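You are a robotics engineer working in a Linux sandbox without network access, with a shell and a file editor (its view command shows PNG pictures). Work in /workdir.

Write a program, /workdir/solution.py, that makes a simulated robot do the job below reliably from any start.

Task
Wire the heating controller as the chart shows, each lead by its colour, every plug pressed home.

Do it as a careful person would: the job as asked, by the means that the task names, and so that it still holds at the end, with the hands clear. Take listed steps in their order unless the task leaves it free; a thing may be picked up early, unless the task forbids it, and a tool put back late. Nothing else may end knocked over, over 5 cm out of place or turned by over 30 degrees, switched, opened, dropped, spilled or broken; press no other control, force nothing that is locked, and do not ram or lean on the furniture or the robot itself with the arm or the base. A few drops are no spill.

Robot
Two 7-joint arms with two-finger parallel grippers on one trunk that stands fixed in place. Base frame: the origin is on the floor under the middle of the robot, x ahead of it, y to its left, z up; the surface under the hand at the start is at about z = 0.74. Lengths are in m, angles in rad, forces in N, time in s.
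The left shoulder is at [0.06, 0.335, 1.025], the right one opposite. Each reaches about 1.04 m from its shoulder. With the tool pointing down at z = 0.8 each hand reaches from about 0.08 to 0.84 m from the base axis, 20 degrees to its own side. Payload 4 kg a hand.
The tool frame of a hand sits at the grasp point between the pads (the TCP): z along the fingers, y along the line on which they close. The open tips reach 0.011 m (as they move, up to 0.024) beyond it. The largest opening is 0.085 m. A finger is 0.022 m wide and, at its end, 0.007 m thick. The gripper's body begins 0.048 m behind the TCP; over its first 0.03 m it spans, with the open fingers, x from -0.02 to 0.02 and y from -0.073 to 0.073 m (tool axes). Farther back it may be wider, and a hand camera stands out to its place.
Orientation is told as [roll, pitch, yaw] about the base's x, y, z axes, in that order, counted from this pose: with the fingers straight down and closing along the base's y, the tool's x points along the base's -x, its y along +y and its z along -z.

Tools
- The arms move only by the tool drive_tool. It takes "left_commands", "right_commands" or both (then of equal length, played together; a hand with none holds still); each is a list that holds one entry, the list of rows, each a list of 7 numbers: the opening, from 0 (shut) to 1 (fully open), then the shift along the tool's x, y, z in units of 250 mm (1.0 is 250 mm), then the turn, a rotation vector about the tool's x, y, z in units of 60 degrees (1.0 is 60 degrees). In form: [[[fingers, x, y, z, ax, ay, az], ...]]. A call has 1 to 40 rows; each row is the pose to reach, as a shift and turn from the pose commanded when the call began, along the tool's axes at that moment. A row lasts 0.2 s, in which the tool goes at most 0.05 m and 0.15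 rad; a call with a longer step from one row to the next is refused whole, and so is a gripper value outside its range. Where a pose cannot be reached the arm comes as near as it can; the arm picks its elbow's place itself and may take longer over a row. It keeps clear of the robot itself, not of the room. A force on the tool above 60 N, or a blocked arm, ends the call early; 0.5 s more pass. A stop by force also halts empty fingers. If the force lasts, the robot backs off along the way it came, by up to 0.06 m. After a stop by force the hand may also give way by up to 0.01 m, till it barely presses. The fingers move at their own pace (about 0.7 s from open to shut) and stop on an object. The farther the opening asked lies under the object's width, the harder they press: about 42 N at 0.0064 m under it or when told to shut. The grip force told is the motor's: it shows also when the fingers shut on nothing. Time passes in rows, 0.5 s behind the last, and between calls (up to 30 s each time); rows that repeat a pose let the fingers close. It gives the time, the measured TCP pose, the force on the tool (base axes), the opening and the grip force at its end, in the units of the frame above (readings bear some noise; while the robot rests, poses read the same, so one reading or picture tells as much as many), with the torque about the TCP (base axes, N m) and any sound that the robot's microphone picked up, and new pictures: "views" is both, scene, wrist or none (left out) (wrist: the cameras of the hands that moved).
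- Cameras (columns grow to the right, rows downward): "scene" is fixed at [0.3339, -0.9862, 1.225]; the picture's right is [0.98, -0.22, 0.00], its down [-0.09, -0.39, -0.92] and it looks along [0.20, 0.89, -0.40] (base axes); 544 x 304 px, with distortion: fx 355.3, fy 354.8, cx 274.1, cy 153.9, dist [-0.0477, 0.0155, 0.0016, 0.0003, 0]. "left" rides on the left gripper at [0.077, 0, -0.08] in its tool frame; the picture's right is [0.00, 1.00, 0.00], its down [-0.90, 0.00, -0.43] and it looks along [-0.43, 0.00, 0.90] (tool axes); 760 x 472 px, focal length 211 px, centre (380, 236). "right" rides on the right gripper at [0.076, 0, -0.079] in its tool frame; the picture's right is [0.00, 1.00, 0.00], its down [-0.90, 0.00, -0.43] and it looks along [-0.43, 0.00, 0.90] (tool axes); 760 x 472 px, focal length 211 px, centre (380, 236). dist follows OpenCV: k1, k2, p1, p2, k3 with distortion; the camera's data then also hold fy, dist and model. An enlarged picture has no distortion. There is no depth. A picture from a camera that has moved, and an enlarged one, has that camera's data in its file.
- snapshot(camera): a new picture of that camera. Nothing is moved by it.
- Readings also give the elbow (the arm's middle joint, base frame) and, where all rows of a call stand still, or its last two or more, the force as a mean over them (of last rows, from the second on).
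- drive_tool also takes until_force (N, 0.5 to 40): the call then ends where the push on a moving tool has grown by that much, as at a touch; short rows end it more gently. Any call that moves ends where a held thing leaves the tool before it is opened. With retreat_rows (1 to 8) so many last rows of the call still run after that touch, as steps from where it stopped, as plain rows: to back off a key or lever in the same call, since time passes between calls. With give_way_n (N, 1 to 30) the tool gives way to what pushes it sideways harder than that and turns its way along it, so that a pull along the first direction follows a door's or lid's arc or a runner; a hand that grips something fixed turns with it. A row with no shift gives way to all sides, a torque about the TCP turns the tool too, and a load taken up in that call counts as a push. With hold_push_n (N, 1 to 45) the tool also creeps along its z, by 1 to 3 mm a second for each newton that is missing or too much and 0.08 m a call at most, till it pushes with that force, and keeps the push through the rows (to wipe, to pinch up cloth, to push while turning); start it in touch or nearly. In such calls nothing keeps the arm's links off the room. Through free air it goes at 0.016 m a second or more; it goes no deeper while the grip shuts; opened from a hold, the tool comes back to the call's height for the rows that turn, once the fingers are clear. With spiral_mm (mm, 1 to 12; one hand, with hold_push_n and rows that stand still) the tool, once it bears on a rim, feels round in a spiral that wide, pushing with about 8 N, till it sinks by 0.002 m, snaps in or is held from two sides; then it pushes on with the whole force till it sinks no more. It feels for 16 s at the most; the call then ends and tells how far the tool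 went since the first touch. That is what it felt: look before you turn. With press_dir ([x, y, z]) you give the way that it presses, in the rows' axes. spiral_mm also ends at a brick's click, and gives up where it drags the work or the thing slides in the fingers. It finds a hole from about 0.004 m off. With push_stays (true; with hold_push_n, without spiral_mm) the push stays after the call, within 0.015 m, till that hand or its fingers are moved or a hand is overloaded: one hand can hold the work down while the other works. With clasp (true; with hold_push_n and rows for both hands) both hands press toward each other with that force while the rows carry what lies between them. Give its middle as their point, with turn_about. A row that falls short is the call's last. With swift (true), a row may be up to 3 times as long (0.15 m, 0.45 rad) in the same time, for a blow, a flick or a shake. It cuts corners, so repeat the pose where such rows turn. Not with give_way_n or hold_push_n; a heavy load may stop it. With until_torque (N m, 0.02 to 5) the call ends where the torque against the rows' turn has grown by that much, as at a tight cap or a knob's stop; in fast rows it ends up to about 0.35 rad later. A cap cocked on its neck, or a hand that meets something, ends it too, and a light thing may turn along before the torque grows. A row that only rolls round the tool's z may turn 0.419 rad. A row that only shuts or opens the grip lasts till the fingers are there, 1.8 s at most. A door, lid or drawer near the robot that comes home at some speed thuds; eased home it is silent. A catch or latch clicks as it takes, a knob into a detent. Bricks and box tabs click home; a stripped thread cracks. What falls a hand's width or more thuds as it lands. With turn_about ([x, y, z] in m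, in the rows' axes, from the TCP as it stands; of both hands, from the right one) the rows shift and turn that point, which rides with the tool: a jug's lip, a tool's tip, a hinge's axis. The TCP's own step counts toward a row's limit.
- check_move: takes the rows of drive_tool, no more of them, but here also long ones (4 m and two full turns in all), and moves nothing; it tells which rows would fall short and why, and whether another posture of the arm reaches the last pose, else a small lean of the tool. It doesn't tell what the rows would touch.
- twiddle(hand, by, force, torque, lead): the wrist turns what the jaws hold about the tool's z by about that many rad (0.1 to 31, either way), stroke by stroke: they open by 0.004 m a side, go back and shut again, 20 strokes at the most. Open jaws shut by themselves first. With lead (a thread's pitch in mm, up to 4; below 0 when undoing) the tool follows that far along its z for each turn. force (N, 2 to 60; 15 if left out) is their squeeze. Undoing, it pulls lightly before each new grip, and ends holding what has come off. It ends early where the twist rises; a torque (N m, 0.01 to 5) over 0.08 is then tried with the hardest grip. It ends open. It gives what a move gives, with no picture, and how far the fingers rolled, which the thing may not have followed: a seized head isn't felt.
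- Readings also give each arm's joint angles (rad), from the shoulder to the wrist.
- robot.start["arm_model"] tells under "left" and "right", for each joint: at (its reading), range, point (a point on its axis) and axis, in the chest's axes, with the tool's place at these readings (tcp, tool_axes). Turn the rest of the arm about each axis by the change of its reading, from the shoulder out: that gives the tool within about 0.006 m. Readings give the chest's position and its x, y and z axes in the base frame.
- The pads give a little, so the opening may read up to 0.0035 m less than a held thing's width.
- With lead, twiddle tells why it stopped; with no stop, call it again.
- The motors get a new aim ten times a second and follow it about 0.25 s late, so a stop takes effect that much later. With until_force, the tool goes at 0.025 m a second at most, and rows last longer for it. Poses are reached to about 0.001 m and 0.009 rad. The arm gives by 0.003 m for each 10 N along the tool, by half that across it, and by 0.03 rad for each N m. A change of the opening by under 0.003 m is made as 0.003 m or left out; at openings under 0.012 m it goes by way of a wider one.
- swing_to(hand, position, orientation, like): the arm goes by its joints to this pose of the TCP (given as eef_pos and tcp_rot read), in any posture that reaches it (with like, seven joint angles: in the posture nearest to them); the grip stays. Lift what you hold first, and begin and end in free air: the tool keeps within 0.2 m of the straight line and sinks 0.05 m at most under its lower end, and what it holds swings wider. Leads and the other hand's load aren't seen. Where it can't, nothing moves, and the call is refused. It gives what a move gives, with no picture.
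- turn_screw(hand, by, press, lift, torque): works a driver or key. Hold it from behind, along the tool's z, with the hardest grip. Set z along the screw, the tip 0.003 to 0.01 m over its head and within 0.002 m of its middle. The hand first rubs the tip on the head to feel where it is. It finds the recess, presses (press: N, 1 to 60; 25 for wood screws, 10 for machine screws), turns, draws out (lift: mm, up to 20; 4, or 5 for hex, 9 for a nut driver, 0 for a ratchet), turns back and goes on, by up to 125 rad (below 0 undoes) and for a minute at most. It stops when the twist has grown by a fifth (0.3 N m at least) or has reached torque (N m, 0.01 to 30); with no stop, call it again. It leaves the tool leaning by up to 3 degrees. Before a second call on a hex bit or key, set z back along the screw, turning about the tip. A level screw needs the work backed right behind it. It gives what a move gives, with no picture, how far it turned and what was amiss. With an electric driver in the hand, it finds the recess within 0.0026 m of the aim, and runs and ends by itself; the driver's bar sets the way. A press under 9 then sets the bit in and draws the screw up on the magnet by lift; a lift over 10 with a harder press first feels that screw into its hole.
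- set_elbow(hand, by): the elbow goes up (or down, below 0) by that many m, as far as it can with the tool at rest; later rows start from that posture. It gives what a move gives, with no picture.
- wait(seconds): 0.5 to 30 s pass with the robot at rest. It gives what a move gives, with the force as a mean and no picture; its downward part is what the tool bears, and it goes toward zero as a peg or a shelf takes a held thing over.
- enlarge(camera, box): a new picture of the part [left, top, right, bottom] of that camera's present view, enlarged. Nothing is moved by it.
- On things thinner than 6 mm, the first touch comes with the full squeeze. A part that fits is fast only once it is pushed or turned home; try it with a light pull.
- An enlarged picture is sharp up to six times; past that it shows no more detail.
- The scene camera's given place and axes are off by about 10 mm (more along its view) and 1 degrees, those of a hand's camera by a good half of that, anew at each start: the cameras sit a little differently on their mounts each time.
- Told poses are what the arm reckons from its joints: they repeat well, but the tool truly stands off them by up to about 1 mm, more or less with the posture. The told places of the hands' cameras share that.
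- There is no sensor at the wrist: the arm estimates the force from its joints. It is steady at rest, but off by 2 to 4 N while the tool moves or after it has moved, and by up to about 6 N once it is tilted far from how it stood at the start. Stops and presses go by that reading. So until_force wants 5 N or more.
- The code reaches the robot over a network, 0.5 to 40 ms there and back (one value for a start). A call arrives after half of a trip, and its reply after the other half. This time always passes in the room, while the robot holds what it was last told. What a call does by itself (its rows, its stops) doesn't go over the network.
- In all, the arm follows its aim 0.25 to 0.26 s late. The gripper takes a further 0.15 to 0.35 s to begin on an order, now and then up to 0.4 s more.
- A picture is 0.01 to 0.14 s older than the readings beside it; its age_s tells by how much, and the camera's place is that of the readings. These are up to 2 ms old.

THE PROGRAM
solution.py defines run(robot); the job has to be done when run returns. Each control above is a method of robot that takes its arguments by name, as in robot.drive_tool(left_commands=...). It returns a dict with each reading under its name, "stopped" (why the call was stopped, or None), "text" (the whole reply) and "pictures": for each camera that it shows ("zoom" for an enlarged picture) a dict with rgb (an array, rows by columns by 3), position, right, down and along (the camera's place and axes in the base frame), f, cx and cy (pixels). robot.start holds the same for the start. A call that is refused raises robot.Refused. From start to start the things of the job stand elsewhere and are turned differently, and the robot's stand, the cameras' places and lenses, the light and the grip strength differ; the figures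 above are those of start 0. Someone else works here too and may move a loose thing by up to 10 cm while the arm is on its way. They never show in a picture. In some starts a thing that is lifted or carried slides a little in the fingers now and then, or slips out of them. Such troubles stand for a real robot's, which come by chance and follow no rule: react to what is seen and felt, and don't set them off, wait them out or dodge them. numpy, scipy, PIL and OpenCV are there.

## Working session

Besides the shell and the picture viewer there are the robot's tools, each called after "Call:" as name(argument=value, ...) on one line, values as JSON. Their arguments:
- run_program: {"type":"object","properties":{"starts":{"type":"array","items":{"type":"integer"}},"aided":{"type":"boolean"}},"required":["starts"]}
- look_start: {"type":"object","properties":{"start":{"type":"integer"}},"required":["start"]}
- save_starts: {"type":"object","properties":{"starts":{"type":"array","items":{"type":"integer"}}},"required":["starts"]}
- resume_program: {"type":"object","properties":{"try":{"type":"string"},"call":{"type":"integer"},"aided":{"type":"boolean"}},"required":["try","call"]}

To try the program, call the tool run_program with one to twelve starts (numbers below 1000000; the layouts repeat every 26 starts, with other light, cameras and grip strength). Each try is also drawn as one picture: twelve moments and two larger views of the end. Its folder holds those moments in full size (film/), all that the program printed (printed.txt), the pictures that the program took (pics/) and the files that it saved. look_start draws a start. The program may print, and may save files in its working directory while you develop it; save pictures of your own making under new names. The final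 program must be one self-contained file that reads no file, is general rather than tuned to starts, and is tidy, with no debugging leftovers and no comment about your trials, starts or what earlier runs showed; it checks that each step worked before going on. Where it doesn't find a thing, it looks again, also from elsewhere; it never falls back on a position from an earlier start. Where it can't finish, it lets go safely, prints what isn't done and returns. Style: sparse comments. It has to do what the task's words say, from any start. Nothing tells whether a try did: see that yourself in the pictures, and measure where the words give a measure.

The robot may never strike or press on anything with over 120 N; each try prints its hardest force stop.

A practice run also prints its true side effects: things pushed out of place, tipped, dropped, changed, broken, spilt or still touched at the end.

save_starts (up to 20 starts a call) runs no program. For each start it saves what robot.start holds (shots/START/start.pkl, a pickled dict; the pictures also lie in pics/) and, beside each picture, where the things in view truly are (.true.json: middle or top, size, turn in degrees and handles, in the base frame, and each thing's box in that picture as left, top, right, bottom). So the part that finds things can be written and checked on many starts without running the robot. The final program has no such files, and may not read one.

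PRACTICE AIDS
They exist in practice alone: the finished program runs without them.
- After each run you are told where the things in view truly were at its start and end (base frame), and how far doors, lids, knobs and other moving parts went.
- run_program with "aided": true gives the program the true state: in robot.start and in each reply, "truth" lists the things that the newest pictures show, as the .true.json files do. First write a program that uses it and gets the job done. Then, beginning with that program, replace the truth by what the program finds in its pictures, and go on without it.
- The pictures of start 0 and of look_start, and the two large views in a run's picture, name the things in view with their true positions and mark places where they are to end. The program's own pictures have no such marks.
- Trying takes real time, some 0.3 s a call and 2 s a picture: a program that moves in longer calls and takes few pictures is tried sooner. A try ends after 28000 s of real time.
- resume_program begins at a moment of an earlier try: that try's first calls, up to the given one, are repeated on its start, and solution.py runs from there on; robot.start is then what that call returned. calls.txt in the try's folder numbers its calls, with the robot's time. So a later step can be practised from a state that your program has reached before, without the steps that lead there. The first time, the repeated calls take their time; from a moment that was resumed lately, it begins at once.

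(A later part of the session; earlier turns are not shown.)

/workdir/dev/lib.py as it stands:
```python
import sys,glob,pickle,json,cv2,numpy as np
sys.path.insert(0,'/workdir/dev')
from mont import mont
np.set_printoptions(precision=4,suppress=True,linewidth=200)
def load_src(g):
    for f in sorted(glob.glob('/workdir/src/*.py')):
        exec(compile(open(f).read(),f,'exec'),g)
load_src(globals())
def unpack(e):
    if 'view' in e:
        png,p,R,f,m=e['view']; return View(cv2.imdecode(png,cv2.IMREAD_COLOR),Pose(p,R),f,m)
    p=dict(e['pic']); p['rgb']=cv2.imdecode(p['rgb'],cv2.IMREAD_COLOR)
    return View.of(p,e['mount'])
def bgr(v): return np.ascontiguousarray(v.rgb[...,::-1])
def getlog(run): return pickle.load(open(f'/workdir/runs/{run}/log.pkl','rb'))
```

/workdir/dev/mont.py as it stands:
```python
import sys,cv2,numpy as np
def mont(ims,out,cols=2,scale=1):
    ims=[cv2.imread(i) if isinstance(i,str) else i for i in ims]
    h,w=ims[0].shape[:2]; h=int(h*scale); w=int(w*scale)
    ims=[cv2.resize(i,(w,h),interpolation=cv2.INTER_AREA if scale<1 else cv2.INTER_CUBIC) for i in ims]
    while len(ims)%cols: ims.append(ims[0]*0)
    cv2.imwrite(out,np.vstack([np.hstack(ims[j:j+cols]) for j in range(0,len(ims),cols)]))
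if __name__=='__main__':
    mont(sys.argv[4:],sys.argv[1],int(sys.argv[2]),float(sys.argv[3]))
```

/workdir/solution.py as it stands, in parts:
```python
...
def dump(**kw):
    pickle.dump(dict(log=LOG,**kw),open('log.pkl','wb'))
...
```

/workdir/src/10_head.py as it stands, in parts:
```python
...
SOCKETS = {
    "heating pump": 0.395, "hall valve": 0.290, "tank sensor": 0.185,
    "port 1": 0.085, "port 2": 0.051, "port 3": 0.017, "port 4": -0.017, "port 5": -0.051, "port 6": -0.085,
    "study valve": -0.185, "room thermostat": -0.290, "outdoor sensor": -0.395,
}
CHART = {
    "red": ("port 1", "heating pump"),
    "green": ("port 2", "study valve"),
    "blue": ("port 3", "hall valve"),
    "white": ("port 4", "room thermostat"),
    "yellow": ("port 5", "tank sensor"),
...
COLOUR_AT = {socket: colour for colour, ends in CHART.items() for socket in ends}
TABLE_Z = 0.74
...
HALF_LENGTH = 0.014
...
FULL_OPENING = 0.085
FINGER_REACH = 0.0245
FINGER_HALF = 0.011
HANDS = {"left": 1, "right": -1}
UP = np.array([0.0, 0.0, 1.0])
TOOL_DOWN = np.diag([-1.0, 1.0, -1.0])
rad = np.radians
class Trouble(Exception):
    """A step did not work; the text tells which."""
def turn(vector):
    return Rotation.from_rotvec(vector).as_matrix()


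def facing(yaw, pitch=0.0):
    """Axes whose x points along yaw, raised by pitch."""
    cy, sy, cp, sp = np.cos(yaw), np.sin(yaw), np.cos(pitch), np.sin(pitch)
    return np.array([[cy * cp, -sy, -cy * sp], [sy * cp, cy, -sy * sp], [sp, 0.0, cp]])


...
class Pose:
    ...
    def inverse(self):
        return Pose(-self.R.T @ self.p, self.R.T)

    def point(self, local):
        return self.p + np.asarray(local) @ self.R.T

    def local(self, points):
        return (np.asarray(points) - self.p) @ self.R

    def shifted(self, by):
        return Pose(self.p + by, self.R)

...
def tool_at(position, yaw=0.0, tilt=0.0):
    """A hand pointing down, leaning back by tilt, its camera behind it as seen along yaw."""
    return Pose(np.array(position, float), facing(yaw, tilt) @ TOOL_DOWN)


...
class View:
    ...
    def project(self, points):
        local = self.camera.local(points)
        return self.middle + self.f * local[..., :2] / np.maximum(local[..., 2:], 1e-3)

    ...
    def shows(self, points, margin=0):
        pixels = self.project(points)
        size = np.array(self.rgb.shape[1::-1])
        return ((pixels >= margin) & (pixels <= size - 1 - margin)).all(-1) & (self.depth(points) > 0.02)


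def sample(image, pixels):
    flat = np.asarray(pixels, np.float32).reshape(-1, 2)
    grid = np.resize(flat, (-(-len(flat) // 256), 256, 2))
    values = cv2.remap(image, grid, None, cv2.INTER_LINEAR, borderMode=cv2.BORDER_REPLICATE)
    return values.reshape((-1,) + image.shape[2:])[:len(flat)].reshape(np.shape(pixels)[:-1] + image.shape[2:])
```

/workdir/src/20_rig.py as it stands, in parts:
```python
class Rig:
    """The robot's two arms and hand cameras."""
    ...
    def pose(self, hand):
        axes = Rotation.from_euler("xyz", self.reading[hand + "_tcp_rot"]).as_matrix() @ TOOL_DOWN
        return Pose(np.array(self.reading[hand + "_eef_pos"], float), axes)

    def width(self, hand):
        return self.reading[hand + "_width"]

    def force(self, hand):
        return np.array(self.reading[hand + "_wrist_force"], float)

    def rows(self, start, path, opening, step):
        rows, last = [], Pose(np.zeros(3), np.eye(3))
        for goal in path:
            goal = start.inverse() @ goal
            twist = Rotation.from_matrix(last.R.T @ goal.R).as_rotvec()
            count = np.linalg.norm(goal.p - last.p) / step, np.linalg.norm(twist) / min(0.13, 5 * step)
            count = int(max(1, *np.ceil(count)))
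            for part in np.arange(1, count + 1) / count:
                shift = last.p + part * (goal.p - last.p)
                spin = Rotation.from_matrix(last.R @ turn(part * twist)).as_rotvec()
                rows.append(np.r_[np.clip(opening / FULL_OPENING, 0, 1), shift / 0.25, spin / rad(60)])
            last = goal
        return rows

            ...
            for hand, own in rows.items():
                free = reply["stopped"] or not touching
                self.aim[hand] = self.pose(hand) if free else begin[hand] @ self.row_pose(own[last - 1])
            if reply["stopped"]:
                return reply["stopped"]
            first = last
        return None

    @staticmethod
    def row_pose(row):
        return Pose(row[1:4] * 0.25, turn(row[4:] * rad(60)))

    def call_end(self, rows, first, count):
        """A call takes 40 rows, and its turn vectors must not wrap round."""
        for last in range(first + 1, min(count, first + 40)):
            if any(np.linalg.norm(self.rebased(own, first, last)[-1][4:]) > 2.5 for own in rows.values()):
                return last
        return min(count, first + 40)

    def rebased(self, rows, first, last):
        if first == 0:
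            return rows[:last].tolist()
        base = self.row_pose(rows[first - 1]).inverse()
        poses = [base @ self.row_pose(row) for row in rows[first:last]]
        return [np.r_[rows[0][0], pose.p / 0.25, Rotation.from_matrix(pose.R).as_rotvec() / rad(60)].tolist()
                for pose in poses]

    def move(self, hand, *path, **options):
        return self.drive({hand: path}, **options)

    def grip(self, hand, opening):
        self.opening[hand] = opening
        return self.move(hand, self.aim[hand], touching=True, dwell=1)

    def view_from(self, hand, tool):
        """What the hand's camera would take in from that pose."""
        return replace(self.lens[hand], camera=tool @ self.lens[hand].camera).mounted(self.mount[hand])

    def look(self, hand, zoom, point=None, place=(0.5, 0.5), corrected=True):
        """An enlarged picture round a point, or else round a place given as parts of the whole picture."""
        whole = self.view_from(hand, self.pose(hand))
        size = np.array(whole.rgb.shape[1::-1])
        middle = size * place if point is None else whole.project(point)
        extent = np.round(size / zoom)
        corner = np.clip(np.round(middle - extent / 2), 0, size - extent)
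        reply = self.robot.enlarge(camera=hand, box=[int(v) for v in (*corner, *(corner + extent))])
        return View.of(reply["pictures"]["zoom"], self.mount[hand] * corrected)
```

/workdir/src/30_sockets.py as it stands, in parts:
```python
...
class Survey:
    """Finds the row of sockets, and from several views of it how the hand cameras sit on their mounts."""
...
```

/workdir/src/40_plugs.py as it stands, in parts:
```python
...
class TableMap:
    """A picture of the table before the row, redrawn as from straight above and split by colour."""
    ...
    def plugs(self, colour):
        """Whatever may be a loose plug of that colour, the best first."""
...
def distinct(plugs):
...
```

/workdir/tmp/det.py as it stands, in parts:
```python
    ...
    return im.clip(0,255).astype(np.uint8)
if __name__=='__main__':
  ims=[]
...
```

```bash
cd /workdir && python - <<'EOF'
s=open('src/20_rig.py').read()
s=s.replace('''    def grip(self, hand, opening):
''','''    def reaches(self, paths):
        """Whether the hands can go through these poses; nothing moves."""
        count = max(map(len, paths.values()))
        arguments = {}
        for hand, path in paths.items():
            poses = [self.aim[hand].inverse() @ pose for pose in [*path, *path[-1:] * (count - len(path))]]
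            arguments[hand + "_commands"] = [[self.pose_row(pose, self.opening[hand]) for pose in poses]]
        try:
            return "every row is in reach" in self.robot.check_move(**arguments)
        except self.robot.Refused:
            return False

    def relax(self, hand):
        """Takes the push off a hand that is in touch."""
        self.move(hand, self.pose(hand), step=0.004, touching=True)

    def grip(self, hand, opening):
''')
old=s[s.index("    def rows(self"):s.index("    def move(self")]
new='''    @staticmethod
    def pose_row(pose, opening):
        return np.r_[np.clip(opening / FULL_OPENING, 0, 1), pose.p / 0.25, turn_of(pose.R) / rad(60)].tolist()

    @staticmethod
    def steps(start, path, step):
        poses = []
        for goal in path:
            twist = turn_of(start.R.T @ goal.R)
            count = np.linalg.norm(goal.p - start.p) / step, np.linalg.norm(twist) / min(0.13, 5 * step)
            count = int(max(1, *np.ceil(count)))
            parts = np.arange(1, count + 1) / count
            poses += [Pose(start.p + part * (goal.p - start.p), start.R @ turn(part * twist)) for part in parts]
            start = goal
        return poses

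    def drive(self, paths, step=0.045, dwell=0, touching=False, **options):
        """Moves the hands through their poses. Returns why that was stopped, or None.

        In touch the arm lags behind its aim, so the aim is carried on; in free air it is taken from the readings.
        """
        left = {hand: self.steps(self.aim[hand], path, step) for hand, path in paths.items()}
        total = max(map(len, left.values())) + dwell
        left = {hand: poses + poses[-1:] * (total - len(poses)) for hand, poses in left.items()}
        while total:
            rows = {hand: [self.pose_row(self.aim[hand].inverse() @ pose, self.opening[hand]) for pose in poses[:40]]
                    for hand, poses in left.items()}
            turned = np.max([np.linalg.norm(np.array(own)[:, 4:], axis=1) for own in rows.values()], 0)
            count = max(1, int(np.cumprod(turned < 2.5).sum()))
            reply = self.robot.drive_tool(**{hand + "_commands": [own[:count]] for hand, own in rows.items()}, **options)
            self.reading.update(reply)
            self.sounds += " " + str(reply.get("heard") or "")
            total -= count
            for hand, poses in left.items():
                carried = not reply["stopped"] and (touching or total)
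                self.aim[hand] = poses[count - 1] if carried else self.pose(hand)
                del poses[:count]
            if reply["stopped"]:
                return reply["stopped"]
        return None

'''
s=s.replace(old,new)
open('src/20_rig.py','w').write(s)
s=open('src/10_head.py').read()
s=s.replace('''def facing(''','''def turn_of(axes):
    return Rotation.from_matrix(axes).as_rotvec()


def facing(''')
open('src/10_head.py','w').write(s)
EOF
cat > src/60_job.py <<'EOF'
CARRY_Z = TABLE_Z + 0.07
NARROW = 0.021


def grasp_of(plug, tilt, clearance):
    """The hand's pose with its fingertips either side of a lying plug."""
    tool = tool_at([*plug.p[:2], TABLE_Z + clearance + FINGER_HALF * np.sin(tilt)], plug.yaw, tilt)
    return tool.shifted(-FINGER_REACH * tool.R[:, 2])


class Job:
    def __init__(self, rig):
        self.rig = rig
        self.row = None
        self.seated = set()

    def socket(self, name, out=0.0):
        """A plug's pose in that socket, or so far out of it."""
        return self.row @ Pose(np.array([-HALF_LENGTH - out, SOCKETS[name], 0.0]), np.eye(3))

    def parked(self, hand):
        return tool_at([0.42, 0.52 * HANDS[hand], 1.0])

    def overview(self):
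        rig = self.rig
        rig.opening = dict.fromkeys(HANDS, FULL_OPENING)
        rig.drive({hand: [self.row @ tool_at([-0.125, 0.24 * sign, 0.245])] for hand, sign in HANDS.items()}, dwell=1)
        maps = [TableMap(rig.look(hand, 1.75, place=(0.5, 0)), self.row, 0.001) for hand in HANDS]
        loose = {}
        for colour, ends in CHART.items():
            found = [plug for table in maps for plug in table.plugs(colour)]
            found = [plug for plug in found if abs(self.row.local(plug.pose.p)[1]) < 0.58 and self.row.local(plug.pose.p)[0] < -0.025]
            loose[colour] = distinct(found)[:len(set(ends) - self.seated)]
        return loose

    def choose_hand(self, plug, socket):
        rig = self.rig
        middle = (plug.pose.p[1] + self.socket(socket).p[1]) / 2
        for tilt in (rad(15), rad(25)):
            for hand in sorted(HANDS, key=lambda hand: -HANDS[hand] * middle):
                other, = set(HANDS) - {hand}
                grasp = grasp_of(plug.pose, tilt, 0.001)
                home = self.socket(socket, -0.01) @ plug.pose.inverse() @ grasp
                path = [rig.aim[hand], grasp.shifted(0.1 * UP), grasp, grasp.shifted(0.06 * UP), home.shifted(0.05 * UP), home]
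                if rig.reaches({hand: path, other: [self.parked(other)]}):
                    return hand, tilt
        raise Trouble("out of reach")

    def wire(self, plug, socket, clearance):
        rig = self.rig
        hand, tilt = self.choose_hand(plug, socket)
        other, = set(HANDS) - {hand}
        NOTE.update(colour=plug.colour, socket=socket, tilt=tilt, clearance=clearance, held=None)
        rig.opening[hand] = NARROW
        hover = grasp_of(plug.pose, tilt, 0.1)
        rig.drive({hand: [rig.aim[hand].shifted(0.001 * UP)] * 2 + [hover], other: [self.parked(other)]}, dwell=2)
        table = TableMap(rig.look(hand, 4.5, plug.pose.p), self.row, 0.0004)
        near = [p for p in table.plugs(plug.colour) if np.linalg.norm(p.pose.p - plug.pose.p) < 0.03]
        if not near:
            raise Trouble("plug gone")
        plug = near[0]
        grasp = grasp_of(plug.pose, tilt, clearance)
        rig.move(hand, grasp.shifted(0.06 * UP), grasp.shifted(0.025 * UP), step=0.03, dwell=1)
        stop = rig.move(hand, grasp, step=0.005, until_force=8, touching=True)
        low = rig.pose(hand).p[2] - grasp.p[2]
        rig.grip(hand, 0)
        held = rig.pose(hand).inverse() @ plug.pose
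        held = Pose(held.p * [1, 0, 1], TOOL_DOWN @ facing(0, -tilt))
        NOTE.update(held=(held.p, held.R))
        info = "%s %s %s t%d c%.0f stop %s low %.1f w %.1f" % (plug.colour, socket, hand, np.degrees(tilt), clearance * 1000, stop, low * 1000, rig.width(hand) * 1000)
        if not 0.0135 < rig.width(hand) < 0.0162:
            raise Trouble(info + " bad grasp")
        self.in_hand(hand, held)
        before = self.socket(socket, 0.015) @ held.inverse()
        up = rig.aim[hand].shifted((CARRY_Z - LYING_Z) * UP)
        stop = rig.move(hand, up, step=0.02)
        self.in_hand(hand, held)
        above = before.shifted((CARRY_Z - self.row.p[2]) * UP)
        stop = stop or rig.move(hand, above.shifted(-0.02 * self.row.R[:, 0]), above, step=0.03) or rig.move(hand, before, step=0.012, dwell=1)
        if stop or rig.width(hand) < 0.0135:
            raise Trouble(info + " carry " + str(stop))
        self.in_hand(hand, held)
        rig.move(hand, before, touching=True)
        rig.sounds = ""
        for out in (0.004, -0.009):
            stop = rig.move(hand, self.socket(socket, out) @ held.inverse(), step=0.002, touching=True)
            at = self.socket(socket).local((rig.pose(hand) @ held).p)
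            info += " | %s F %s %s %s" % ((at * 1000).round(1), rig.force(hand).round(0), stop or "", rig.sounds.strip())
            if out > 0 and at[0] < -0.0075:
                break
        rig.relax(hand)
        self.in_hand(hand, held)
        if "snap" not in rig.sounds:
            rig.move(hand, before.shifted(-0.03 * self.row.R[:, 0]), step=0.005, touching=True)
            rig.move(hand, self.socket(socket, 0.06).shifted(-0.025 * UP) @ held.inverse(), step=0.01, until_force=8)
            raise Trouble(info + " no snap")
        print(info)
        self.seated.add(socket)

    def in_hand(self, hand, held):
        return self.rig.look(hand, 6, (self.rig.pose(hand) @ held).p)

    def release(self):
        rig = self.rig
        for hand in HANDS:
            if rig.pose(hand).p[2] < 0.88:
                if rig.opening[hand] < NARROW:
                    rig.grip(hand, NARROW)
                rig.move(hand, rig.aim[hand].shifted(0.04 * UP), step=0.015)
                rig.move(hand, rig.aim[hand].shifted([-0.03, 0, 0.06]))

    def run(self):
        self.row = Survey(self.rig).run()
        order = ["tank sensor", "port 5", "hall valve", "outdoor sensor", "heating pump", "port 1", "port 3", "port 4", "study valve", "port 2", "room thermostat", "port 6"]
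        for count, socket in enumerate(order):
            colour = COLOUR_AT[socket]
            for attempt in range(2):
                NOTE.clear(); NOTE.update(seated=set(self.seated))
                loose = self.overview()[colour]
                sibling, = set(CHART[colour]) - {socket}
                try:
                    if not loose:
                        raise Trouble(colour + " not found")
                    plug = max(loose, key=lambda plug: plug.pose.p[1] * (SOCKETS[socket] - SOCKETS[sibling]))
                    self.wire(plug, socket, (0.001, 0.0045)[count % 2])
                    break
                except Trouble as trouble:
                    print("!!", socket, trouble)
                finally:
                    self.release()
        NOTE.clear(); NOTE.update(seated=set(self.seated))
        self.overview()


def run(robot):
    Job(Rig(robot)).run()
EOF
cat > dev/hook.py <<'EOF'


# ---- development only ----
import pickle, time, sys
np.set_printoptions(precision=4,suppress=True,linewidth=200)
LOG=[]
NOTE={}
ROW=[None]
_look=Rig.look
def _look2(self,hand,zoom,point=None,place=(0.5,0.5),corrected=True):
    v=_look(self,hand,zoom,point,place,corrected)
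    if corrected:
        LOG.append(dict(by=sys._getframe(1).f_code.co_name,hand=hand,view=(cv2.imencode('.png',v.rgb)[1],v.camera.p,v.camera.R,v.f,v.middle),mount=self.mount[hand].copy(),tool=(self.pose(hand).p,self.pose(hand).R),width=self.width(hand),time=self.reading['time'],truth=self.robot.truth,point=point,note=dict(NOTE)))
    return v
Rig.look=_look2
_srun=Survey.run
def _srun2(self):
    ROW[0]=_srun(self); return ROW[0]
Survey.run=_srun2
class _Robot:
    def __init__(self,robot): self.r=robot; self.truth=robot.start.get('truth')
    def __getattr__(self,n): return getattr(self.r,n)
    def enlarge(self,**kw):
        r=self.r.enlarge(**kw); self.truth=r.get('truth'); return r
_run=run
def run(robot):
    try: _run(_Robot(robot))
    finally: pickle.dump(dict(log=LOG,row=ROW[0] and (ROW[0].p,ROW[0].R)),open('log.pkl','wb'))
EOF
cat > dev/build.sh <<'EOF'
#!/bin/sh
cd /workdir
cat src/*.py > solution.py
[ "$1" = final ] || cat dev/hook.py >> solution.py
python -m py_compile solution.py && rm -rf __pycache__
EOF
chmod +x dev/build.sh; dev/build.sh; tail -5 src/30_sockets.py | cat -A | tail -4
```

```text
                return self.row$
        raise Trouble("the views of the sockets do not agree")$
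$
$
```

Call:
run_program(starts=[0,2,3,6], aided=true)

```text
start 0: the program ran to its end; ended at 390 s after 348 calls; force stops 0; side effects: none; picture: runs/011_start0/film.png
truly, at the start (base frame, m): red lead middle [0.4, 0.135, 0.743]; red lead plug middle [0.534, 0.108, 0.747], turned -119.0 degrees; red lead plug middle [0.496, 0.038, 0.747], turned -119.0 degrees; blue lead middle [0.393, 0.259, 0.743]; blue lead plug middle [0.53, 0.264, 0.747], turned -105.0 degrees; blue lead plug middle [0.51, 0.187, 0.747], turned -105.0 degrees; yellow lead middle [0.438, -0.127, 0.743]; yellow lead plug middle [0.521, -0.017, 0.747], turned -54.0 degrees; yellow lead plug middle [0.568, -0.082, 0.747], turned -54.0 degrees; green lead middle [0.477, -0.408, 0.745]; green lead plug middle [0.599, -0.349, 0.747], turned -82.0 degrees; green lead plug middle [0.61, -0.428, 0.747], turned -82.0 degrees; white lead middle [0.49, -0.238, 0.743]; white lead plug middle [0.6, -0.155, 0.747], turned -70.0 degrees; white lead plug middle [0.627, -0.23, 0.747], turned -70.0 degrees; black lead middle [0.356, -0.373, 0.742]
truly, at the end (base frame, m): red lead middle [0.532, 0.125, 0.749]; red lead plug middle [0.661, 0.245, 0.774], turned -89.0 degrees; red lead plug middle [0.611, -0.056, 0.747], turned -140.0 degrees; blue lead middle [0.547, 0.004, 0.755]; blue lead plug middle [0.661, 0.14, 0.774], turned -90.0 degrees; blue lead plug middle [0.661, -0.133, 0.774], turned -90.0 degrees; yellow lead middle [0.541, -0.089, 0.754]; yellow lead plug middle [0.661, 0.034, 0.774], turned -89.0 degrees; yellow lead plug middle [0.661, -0.201, 0.774], turned -90.0 degrees; green lead middle [0.54, -0.266, 0.753]; green lead plug middle [0.661,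 -0.099, 0.774], turned -90.0 degrees; green lead plug middle [0.563, -0.495, 0.748], turned -167.0 degrees; white lead middle [0.548, -0.298, 0.753]; white lead plug middle [0.661, -0.167, 0.774], turned -90.0 degrees; white lead plug middle [0.661, -0.44, 0.774], turned -90.0 degrees; black lead middle [0.557, -0.385, 0.755]
yellow tank sensor left t14 c1 stop None low 0.3 w 15.2 | [-6.8 -0.5  0.2] F [-7. -4.  2.]   | [-0.1 -0.9  0.5] F [-18.  -0.   6.]  snap
yellow port 5 right t14 c4 stop None low 0.3 w 15.2 | [-7.4  0.2  0.1] F [-7. -3.  2.]   | [-0.4 -0.1  0.3] F [-22.  -3.   5.]  snap
blue hall valve left t14 c1 stop None low -0.4 w 14.7 | [-7.  -0.7 -0.2] F [-6.  0.  4.]   | [-0.3 -0.6  0.2] F [-18.   4.   7.]  snap
black outdoor sensor right t14 c4 stop None low 0.3 w 15.2 | [-7.4  0.  -0. ] F [-10.  -0.   2.]   | [-0.9 -0.3  0.3] F [-21.   0.   5.]  snap
!! heating pump red heating pump left t14 c1 stop stopped in row 5 (left hand): the force on the tool changed by as much as was asked; the commanded pose now lies on the row's line, as far along as the tool got low 7.2 w 14.7 | [-8.1 -0.5  0.2] F [-7. -1.  7.]   no snap
red heating pump left t14 c1 stop None low 0.4 w 14.7 | [-7.  -0.7  0. ] F [-6. -2.  3.]   | [ 0.1 -0.6  0.3] F [-20.  -0.   7.]  snap
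!! port 1 red port 1 right t14 c4 stop stopped in row 5 (right hand): the force on the tool changed by as much as was asked; the commanded pose now lies on the row's line, as far along as the tool got low 5.8 w 0.0 bad grasp
!! port 1 red port 1 right t14 c4 stop None low -0.0 w 15.2 | [-7.7 -0.2 -0.4] F [-7. -4.  2.]   no snap
!! port 3 blue port 3 right t14 c1 stop None low -0.6 w 15.2 | [-7.8  0.1  0.6] F [-8.  1.  1.]   no snap
blue port 3 right t14 c1 stop None low 0.1 w 14.7 | [-7.3 -0.1  0.2] F [-5. -4.  0.]   | [-0.5 -0.2  0.3] F [-19.  -5.   5.]  snap
white port 4 right t14 c4 stop None low -0.3 w 15.2 | [-6.9 -0.3  0.2] F [-4. -3.  0.]   | [ 0.1 -0.2  0.5] F [-15.  -5.   4.]  snap
!! study valve out of reach
!! study valve out of reach
green port 2 right t14 c4 stop None low -0.1 w 14.7 | [-7.2 -0.4  0.3] F [-6. -2.  0.]   | [-0.4 -0.1  0.5] F [-18.  -4.   6.]  snap
white room thermostat right t14 c1 stop None low 0.1 w 14.7 | [-6.7 -0.4  0.1] F [-3.  0. -1.]   | [ 0.6 -0.3  0.3] F [-16.   0.   5.]  snap
black port 6 right t14 c4 stop None low -0.5 w 14.7 | [-7.3 -0.1  0. ] F [-5. -4.  1.]   | [-0.4 -0.   0. ] F [-18.  -4.   5.]  snap

start 2: the program ran to its end; ended at 327 s after 311 calls; force stops 0; side effects: none; picture: runs/011_start2/film.png
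truly, at the start (base frame, m): red lead middle [0.473, 0.248, 0.743]; red lead plug middle [0.609, 0.267, 0.747], turned -99.0 degrees; red lead plug middle [0.596, 0.188, 0.747], turned -99.0 degrees; blue lead middle [0.402, 0.459, 0.743]; blue lead plug middle [0.529, 0.409, 0.747], turned -128.0 degrees; blue lead plug middle [0.48, 0.346, 0.747], turned -128.0 degrees; yellow lead middle [0.474, 0.059, 0.743]; yellow lead plug middle [0.603, 0.104, 0.747], turned -88.0 degrees; yellow lead plug middle [0.606, 0.024, 0.747], turned -88.0 degrees; green lead middle [0.471, -0.184, 0.743]; green lead plug middle [0.608, -0.178, 0.747], turned -105.0 degrees; green lead plug middle [0.588, -0.256, 0.747], turned -105.0 degrees; white lead middle [0.4, -0.056, 0.743]; white lead plug middle [0.533, -0.02, 0.747], turned -92.0 degrees; white lead plug middle [0.53, -0.1, 0.747], turned -92.0 degrees; black lead middle [0.495, -0.421, 0.743]
truly, at the end (base frame, m): red lead middle [0.555, 0.241, 0.76]; red lead plug middle [0.661, 0.395, 0.774], turned -90.0 degrees; red lead plug middle [0.66, 0.085, 0.775], turned -90.0 degrees; blue lead middle [0.535, 0.367, 0.749]; blue lead plug middle [0.661, 0.29, 0.774], turned -91.0 degrees; blue lead plug middle [0.513, 0.243, 0.747], turned -166.0 degrees; yellow lead middle [0.541, 0.066, 0.754]; yellow lead plug middle [0.659, 0.184, 0.774], turned -88.0 degrees; yellow lead plug middle [0.661, -0.051, 0.774], turned -91.0 degrees; green lead middle [0.541, -0.069, 0.755]; green lead plug middle [0.661, 0.051, 0.775], turned -90.0 degrees; green lead plug middle [0.66, -0.185, 0.774], turned -89.0 degrees; white lead middle [0.547, -0.152, 0.756]; white lead plug middle [0.661, -0.017, 0.774], turned -90.0 degrees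; white lead plug middle [0.661, -0.29, 0.774], turned -90.0 degrees; black lead middle [0.555, -0.24, 0.757]
yellow tank sensor left t14 c1 stop None low -0.1 w 14.8 | [-7.2 -0.5 -0.4] F [-6.  0.  0.]   | [-0.4 -0.2 -0.2] F [-19.   2.   4.]  snap
yellow port 5 right t14 c4 stop None low -0.1 w 15.1 | [-6.6  0.9 -0.5] F [-4. -1.  2.]   | [ 0.5  0.7 -0.3] F [-17.  -4.   4.]  snap
blue hall valve left t14 c1 stop None low 0.2 w 14.8 | [-6.9 -0.1 -0.4] F [-8.  2.  2.]   | [-0.   0.  -0.2] F [-21.   2.   5.]  snap
black outdoor sensor right t14 c4 stop None low -0.8 w 15.1 | [-6.4  0.8 -0.5] F [-5.  0.  2.]   | [ 0.6  0.4 -0.5] F [-19.   1.   6.]  snap
red heating pump left t14 c1 stop None low -0.0 w 15.1 | [-7.4 -0.  -0.8] F [-8.  1. -1.]   | [-0.5  0.  -0.5] F [-22.   0.   6.]  snap
red port 1 left t14 c4 stop None low 3.3 w 15.7 | [-6.4 -0.8 -0.2] F [-5.  0.  3.]   | [ 0.7 -0.9 -0. ] F [-16.   3.   4.]  snap
!! port 3 out of reach
!! port 3 out of reach
white port 4 right t14 c4 stop None low -0.0 w 15.1 | [-6.5  0.8 -0.7] F [-5. -2. -0.]   | [ 0.9  0.8 -0.4] F [-14.  -5.   4.]  snap
green study valve right t14 c1 stop None low -0.0 w 15.1 | [-7.1  0.9 -0.9] F [-5.  0. -0.]   | [ 0.2  0.9 -0.7] F [-18.  -2.   3.]  snap
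!! port 2 green port 2 right t14 c4 stop None low 1.2 w 15.7 | [-8.2  1.4 -0.1] F [-4. -1.  2.]   no snap
green port 2 left t14 c4 stop None low 0.1 w 15.1 | [-7.4 -0.2 -0.7] F [-6.  1. -0.]   | [-0.7 -0.4 -0.7] F [-20.   4.   3.]  snap
white room thermostat right t14 c1 stop None low 0.4 w 14.8 | [-6.9  0.4 -1.1] F [-2.  1.  1.]   | [ 1.1  0.4 -0.9] F [-13.  -0.   4.]  snap
black port 6 right t14 c4 stop None low -0.0 w 14.8 | [-7.2  1.  -0.7] F [-4. -1.  2.]   | [-0.5  0.8 -0.3] F [-18.  -3.   5.]  snap

start 3: the program ran to its end; ended at 346 s after 313 calls; force stops 0; side effects: none; picture: runs/011_start3/film.png
truly, at the start (base frame, m): red lead middle [0.398, -0.022, 0.742]; red lead plug middle [0.517, 0.049, 0.747], turned -77.0 degrees; red lead plug middle [0.534, -0.029, 0.748], turned -78.0 degrees; blue lead middle [0.386, 0.169, 0.741]; blue lead plug middle [0.518, 0.203, 0.747], turned -93.0 degrees; blue lead plug middle [0.515, 0.123, 0.747], turned -93.0 degrees; yellow lead middle [0.452, -0.074, 0.744]; yellow lead plug middle [0.59, -0.085, 0.747], turned -112.0 degrees; yellow lead plug middle [0.557, -0.161, 0.747], turned -111.0 degrees; green lead middle [0.508, -0.335, 0.743]; green lead plug middle [0.618, -0.253, 0.747], turned -70.0 degrees; green lead plug middle [0.645, -0.328, 0.747], turned -70.0 degrees; white lead middle [0.522, -0.148, 0.743]; white lead plug middle [0.657, -0.129, 0.747], turned -99.0 degrees; white lead plug middle [0.645, -0.208, 0.747], turned -99.0 degrees; black lead middle [0.54, -0.53, 0.743]
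truly, at the end (base frame, m): red lead middle [0.608, 0.13, 0.757]; red lead plug middle [0.711, 0.295, 0.774], turned -89.0 degrees; red lead plug middle [0.71, -0.015, 0.774], turned -91.0 degrees; blue lead middle [0.591, 0.089, 0.752]; blue lead plug middle [0.711, 0.19, 0.774], turned -90.0 degrees; blue lead plug middle [0.661, -0.092, 0.751], turned -130.0 degrees; yellow lead middle [0.649, -0.042, 0.763]; yellow lead plug middle [0.707, 0.096, 0.747], turned -47.0 degrees; yellow lead plug middle [0.71, -0.151, 0.774], turned -89.0 degrees; green lead middle [0.591, -0.172, 0.755]; green lead plug middle [0.711, -0.049, 0.774], turned -90.0 degrees; green lead plug middle [0.711, -0.285, 0.774], turned -90.0 degrees; white lead middle [0.597, -0.251, 0.754]; white lead plug middle [0.71, -0.117, 0.773], turned -90.0 degrees; white lead plug middle [0.711, -0.39, 0.774], turned -90.0 degrees; black lead middle [0.588, -0.313, 0.75]
yellow tank sensor right t14 c1 stop None low 0.6 w 15.3 | [-6.9 -0.3 -0.4] F [-5. -1.  0.]   | [ 0.1 -0.4 -0.4] F [-18.  -8.   3.]  snap
yellow port 5 right t14 c4 stop None low 0.3 w 15.3 | [-6.6 -0.4 -0.4] F [-3. -0.  2.]   | [ 0.4 -0.5 -0.2] F [-16.  -3.   7.]  snap
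blue hall valve left t14 c1 stop None low 0.2 w 14.8 | [-7.3  0.5 -0.7] F [-5.  2. -2.]   | [-0.2  0.6 -0.5] F [-19.   4.   3.]  snap
!! outdoor sensor out of reach
!! outdoor sensor out of reach
red heating pump left t14 c1 stop None low -0.6 w 15.3 | [-6.6  0.5 -0.5] F [-5. -1. -1.]   | [ 0.2  0.4 -0.2] F [-18.   2.   3.]  snap
red port 1 left t14 c4 stop None low 0.1 w 15.3 | [-6.5  0.6 -0.1] F [-5.  6.  2.]   | [ 0.6  0.7 -0.2] F [-18.   9.   6.]  snap
!! port 3 blue port 3 left t14 c1 stop None low 1.6 w 15.3 | [-7.8  0.6 -2.5] F [-4.  2. -2.]   no snap
!! port 3 blue port 3 right t14 c1 stop None low -0.5 w 15.3 | [-5.4 -0.2 -0.1] F [-2. -0.  2.]   | [-4.1 -0.5  1.6] F [-29.  -8.  11.]   no snap
white port 4 right t14 c4 stop None low -0.0 w 15.3 | [-7.  -0.5 -2.6] F [-3. -1. -0.]   | [ 0.2 -0.5 -2.3] F [-16.  -2.   2.]  snap
green study valve right t14 c1 stop None low -0.2 w 14.8 | [-6.7 -0.5 -0.4] F [-7. -0.  4.]   | [ 0.2 -0.5 -0.1] F [-19.  -1.   9.]  snap
green port 2 right t14 c4 stop None low -0.6 w 15.3 | [-7.2 -0.2  0.1] F [-7. -3.  3.]   | [-0.3 -0.3  0. ] F [-20.  -6.   6.]  snap
white room thermostat right t14 c1 stop None low -0.0 w 14.8 | [-6.5 -0.6 -0.6] F [-5. -3. -1.]   | [ 0.3 -0.5 -0.4] F [-20.  -3.   6.]  snap
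black port 6 right t14 c4 stop None low 0.3 w 15.3 | [-6.2 -0.5 -0.6] F [-8. -4. -0.]   | [-0.4 -0.6 -0.3] F [-24.  -4.   5.]  snap

start 6: the program ran to its end; ended at 413 s after 372 calls; force stops 0; side effects: none; picture: runs/011_start6/film.png
truly, at the start (base frame, m): red lead middle [0.53, 0.283, 0.743]; red lead plug middle [0.653, 0.343, 0.747], turned -81.0 degrees; red lead plug middle [0.665, 0.264, 0.747], turned -81.0 degrees; blue lead middle [0.421, 0.47, 0.743]; blue lead plug middle [0.558, 0.465, 0.747], turned -109.0 degrees; blue lead plug middle [0.532, 0.389, 0.747], turned -109.0 degrees; yellow lead middle [0.476, 0.173, 0.743]; yellow lead plug middle [0.611, 0.148, 0.747], turned -117.0 degrees; yellow lead plug middle [0.574, 0.077, 0.747], turned -117.0 degrees; green lead middle [0.491, -0.071, 0.743]; green lead plug middle [0.618, -0.124, 0.747], turned -129.0 degrees; green lead plug middle [0.567, -0.186, 0.747], turned -129.0 degrees; white lead middle [0.511, 0.047, 0.743]; white lead plug middle [0.65, 0.018, 0.747], turned -126.0 degrees; white lead plug middle [0.602, -0.046, 0.747], turned -126.0 degrees; black lead middle [0.42, -0.277, 0.743]
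truly, at the end (base frame, m): red lead middle [0.605, 0.289, 0.756]; red lead plug middle [0.711, 0.445, 0.774], turned -90.0 degrees; red lead plug middle [0.711, 0.135, 0.774], turned -90.0 degrees; blue lead middle [0.627, 0.203, 0.776]; blue lead plug middle [0.711, 0.067, 0.774], turned -90.0 degrees; blue lead plug middle [0.708, 0.34, 0.774], turned -89.0 degrees; yellow lead middle [0.572, 0.138, 0.75]; yellow lead plug middle [0.711, 0.235, 0.774], turned -90.0 degrees; yellow lead plug middle [0.662, -0.018, 0.75], turned -118.0 degrees; green lead middle [0.566, 0.014, 0.75]; green lead plug middle [0.711, 0.101, 0.774], turned -90.0 degrees; green lead plug middle [0.655, -0.135, 0.747], turned -129.0 degrees; white lead middle [0.598, -0.101, 0.754]; white lead plug middle [0.711, 0.033, 0.774], turned -90.0 degrees; white lead plug middle [0.711, -0.24, 0.774], turned -90.0 degrees; black lead middle [0.605, -0.19, 0.756]
yellow tank sensor left t14 c1 stop None low -0.4 w 14.9 | [-7.1 -0.6 -0.2] F [-6.  2.  0.]   | [-0.5 -0.7 -0. ] F [-19.   2.   7.]  snap
!! port 5 yellow port 5 left t14 c4 stop None low 0.5 w 15.1 | [-7.7 -1.1 -0.3] F [-5.  2.  0.]   no snap
!! port 5 yellow port 5 right t14 c4 stop None low 0.2 w 15.1 | [-6.  -0.2  1.7] F [-7.  0.  5.]   | [-5.2 -0.2  1.9] F [-30.  -7.  12.]   no snap
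!! hall valve blue hall valve left t14 c1 stop None low 0.3 w 14.9 | [-7.7 -0.3 -0.1] F [-7.  2.  2.]   no snap
blue hall valve left t14 c1 stop None low -0.1 w 15.1 | [-7.3 -0.1  0.2] F [-7.  1.  1.]   | [-1.7 -0.4  0.4] F [-23.   1.   6.]  snap
black outdoor sensor right t14 c4 stop None low -0.7 w 15.1 | [-6.7 -0.5 -0.2] F [-8.  1. -0.]   | [ 0.  -0.4 -0.3] F [-23.   0.   5.]  snap
red heating pump left t14 c1 stop None low 0.1 w 15.1 | [-7.1 -0.4 -0.9] F [-6.  1. -0.]   | [-0.3 -0.3 -0.7] F [-20.   2.   4.]  snap
red port 1 left t14 c4 stop None low -0.0 w 15.1 | [-7.2 -0.5 -0. ] F [-7.  1.  1.]   | [-0.4 -0.5  0.2] F [-22.   5.   5.]  snap
blue port 3 left t14 c1 stop None low 0.1 w 14.9 | [-6.5 -1.  -0.1] F [-6.  1.  1.]   | [ 0.4 -0.9  0.3] F [-17.   5.   4.]  snap
white port 4 left t14 c4 stop None low 0.8 w 15.1 | [-7.2 -0.8 -0.2] F [-5.  2.  0.]   | [-0.4 -0.8  0. ] F [-19.   7.   4.]  snap
!! study valve green study valve right t14 c1 stop None low 0.5 w 15.1 | [-7.8 -0.2 -0.4] F [-10.  -2.   2.]   no snap
!! study valve green study valve right t14 c1 stop None low -0.7 w 15.1 | [-5.9 -0.4  1.7] F [-7. -1.  2.]   | [-5.2 -0.1  1.7] F [-30.  -6.   9.]   no snap
green port 2 right t14 c4 stop None low -0.6 w 15.1 | [-7.2 -0.2 -0.7] F [-9.  0.  1.]   | [-0.2 -0.3 -0.5] F [-20.  -5.   4.]  snap
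white room thermostat right t14 c1 stop None low 0.9 w 14.9 | [-6.4 -0.6 -0.4] F [-8.  1. -0.]   | [ 0.3 -0.4 -0.2] F [-21.  -1.   4.]  snap
black port 6 right t14 c4 stop None low 0.3 w 14.9 | [-7.4 -0.5 -0.5] F [-10.  -0.   2.]   | [-1.  -0.3 -0.3] F [-22.  -4.   5.]  snap
```

```bash
cd /workdir && cat > dev/ov.py <<'EOF'
import sys; sys.path.insert(0,'/workdir/dev')
from lib import *
def topdown(entries,row,scale=0.0016):
    xs=np.arange(0.03,-0.37,-scale); ys=np.arange(0.56,-0.56,-scale)
    P=row.point(np.dstack([*np.meshgrid(xs,ys,indexing='ij'),np.full((len(xs),len(ys)),0.745-row.p[2])]))
    out=np.zeros(P.shape[:2]+(3,),np.uint8); best=np.full(P.shape[:2],9.0)
    for e in entries:
        v=unpack(e); d=np.abs(P[...,1]-v.camera.p[1]); ok=v.shows(P)&(d<best)
        im=sample(bgr(v),v.project(P)).astype(np.float32); im*=130/np.median(im[v.shows(P)],0)
        out[ok]=im.clip(0,255)[ok]; best[ok]=d[ok]
    return out
def sheets(run):
    L=getlog(run); row=Pose(*L['row']); ov=[e for e in L['log'] if e['by'] in('overview','<listcomp>')]
    ims=[]; group=[]
    for e in ov+[None]:
        if group and (e is None or e['time']>group[-1]['time']+1.5):
            im=topdown(group,row); cv2.putText(im,'%d t=%.0f'%(len(ims),group[0]['time']),(5,240),0,0.6,(255,255,255),2); ims.append(im); group=[]
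        group.append(e)
    return ims
if __name__=='__main__':
    ims=sheets(sys.argv[1])
    if len(sys.argv)>2: ims=eval('ims['+sys.argv[2]+']')
    mont(ims,'/workdir/tmp/a.png',3 if len(ims)>4 else 2,0.9 if len(ims)>4 else 1)
EOF
python dev/ov.py 011_start3
```

```text
(no output)
```

View /workdir/tmp/a.png

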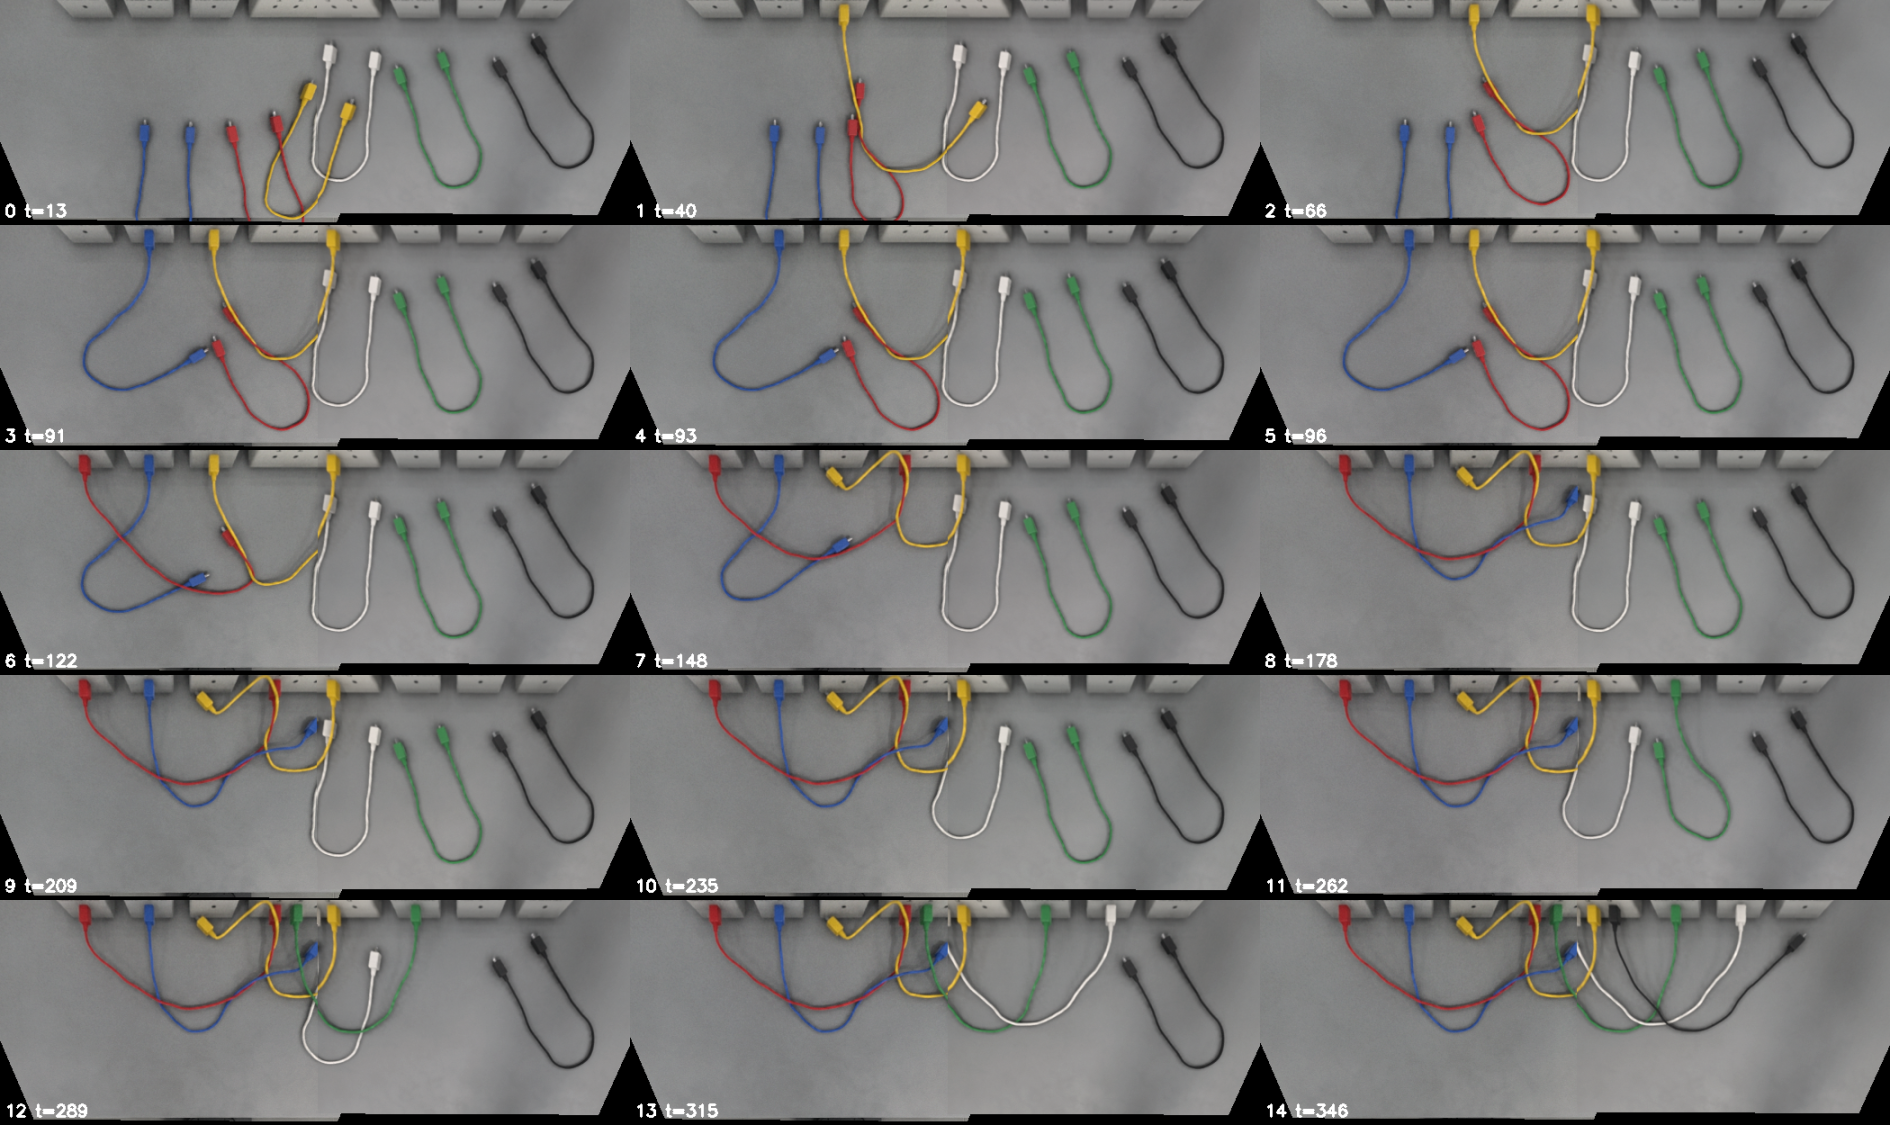

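```bash
cd /workdir && python dev/ov.py 011_start6 && cp tmp/a.png tmp/b.png && python dev/ov.py 011_start0
```

```text
(no output)
```

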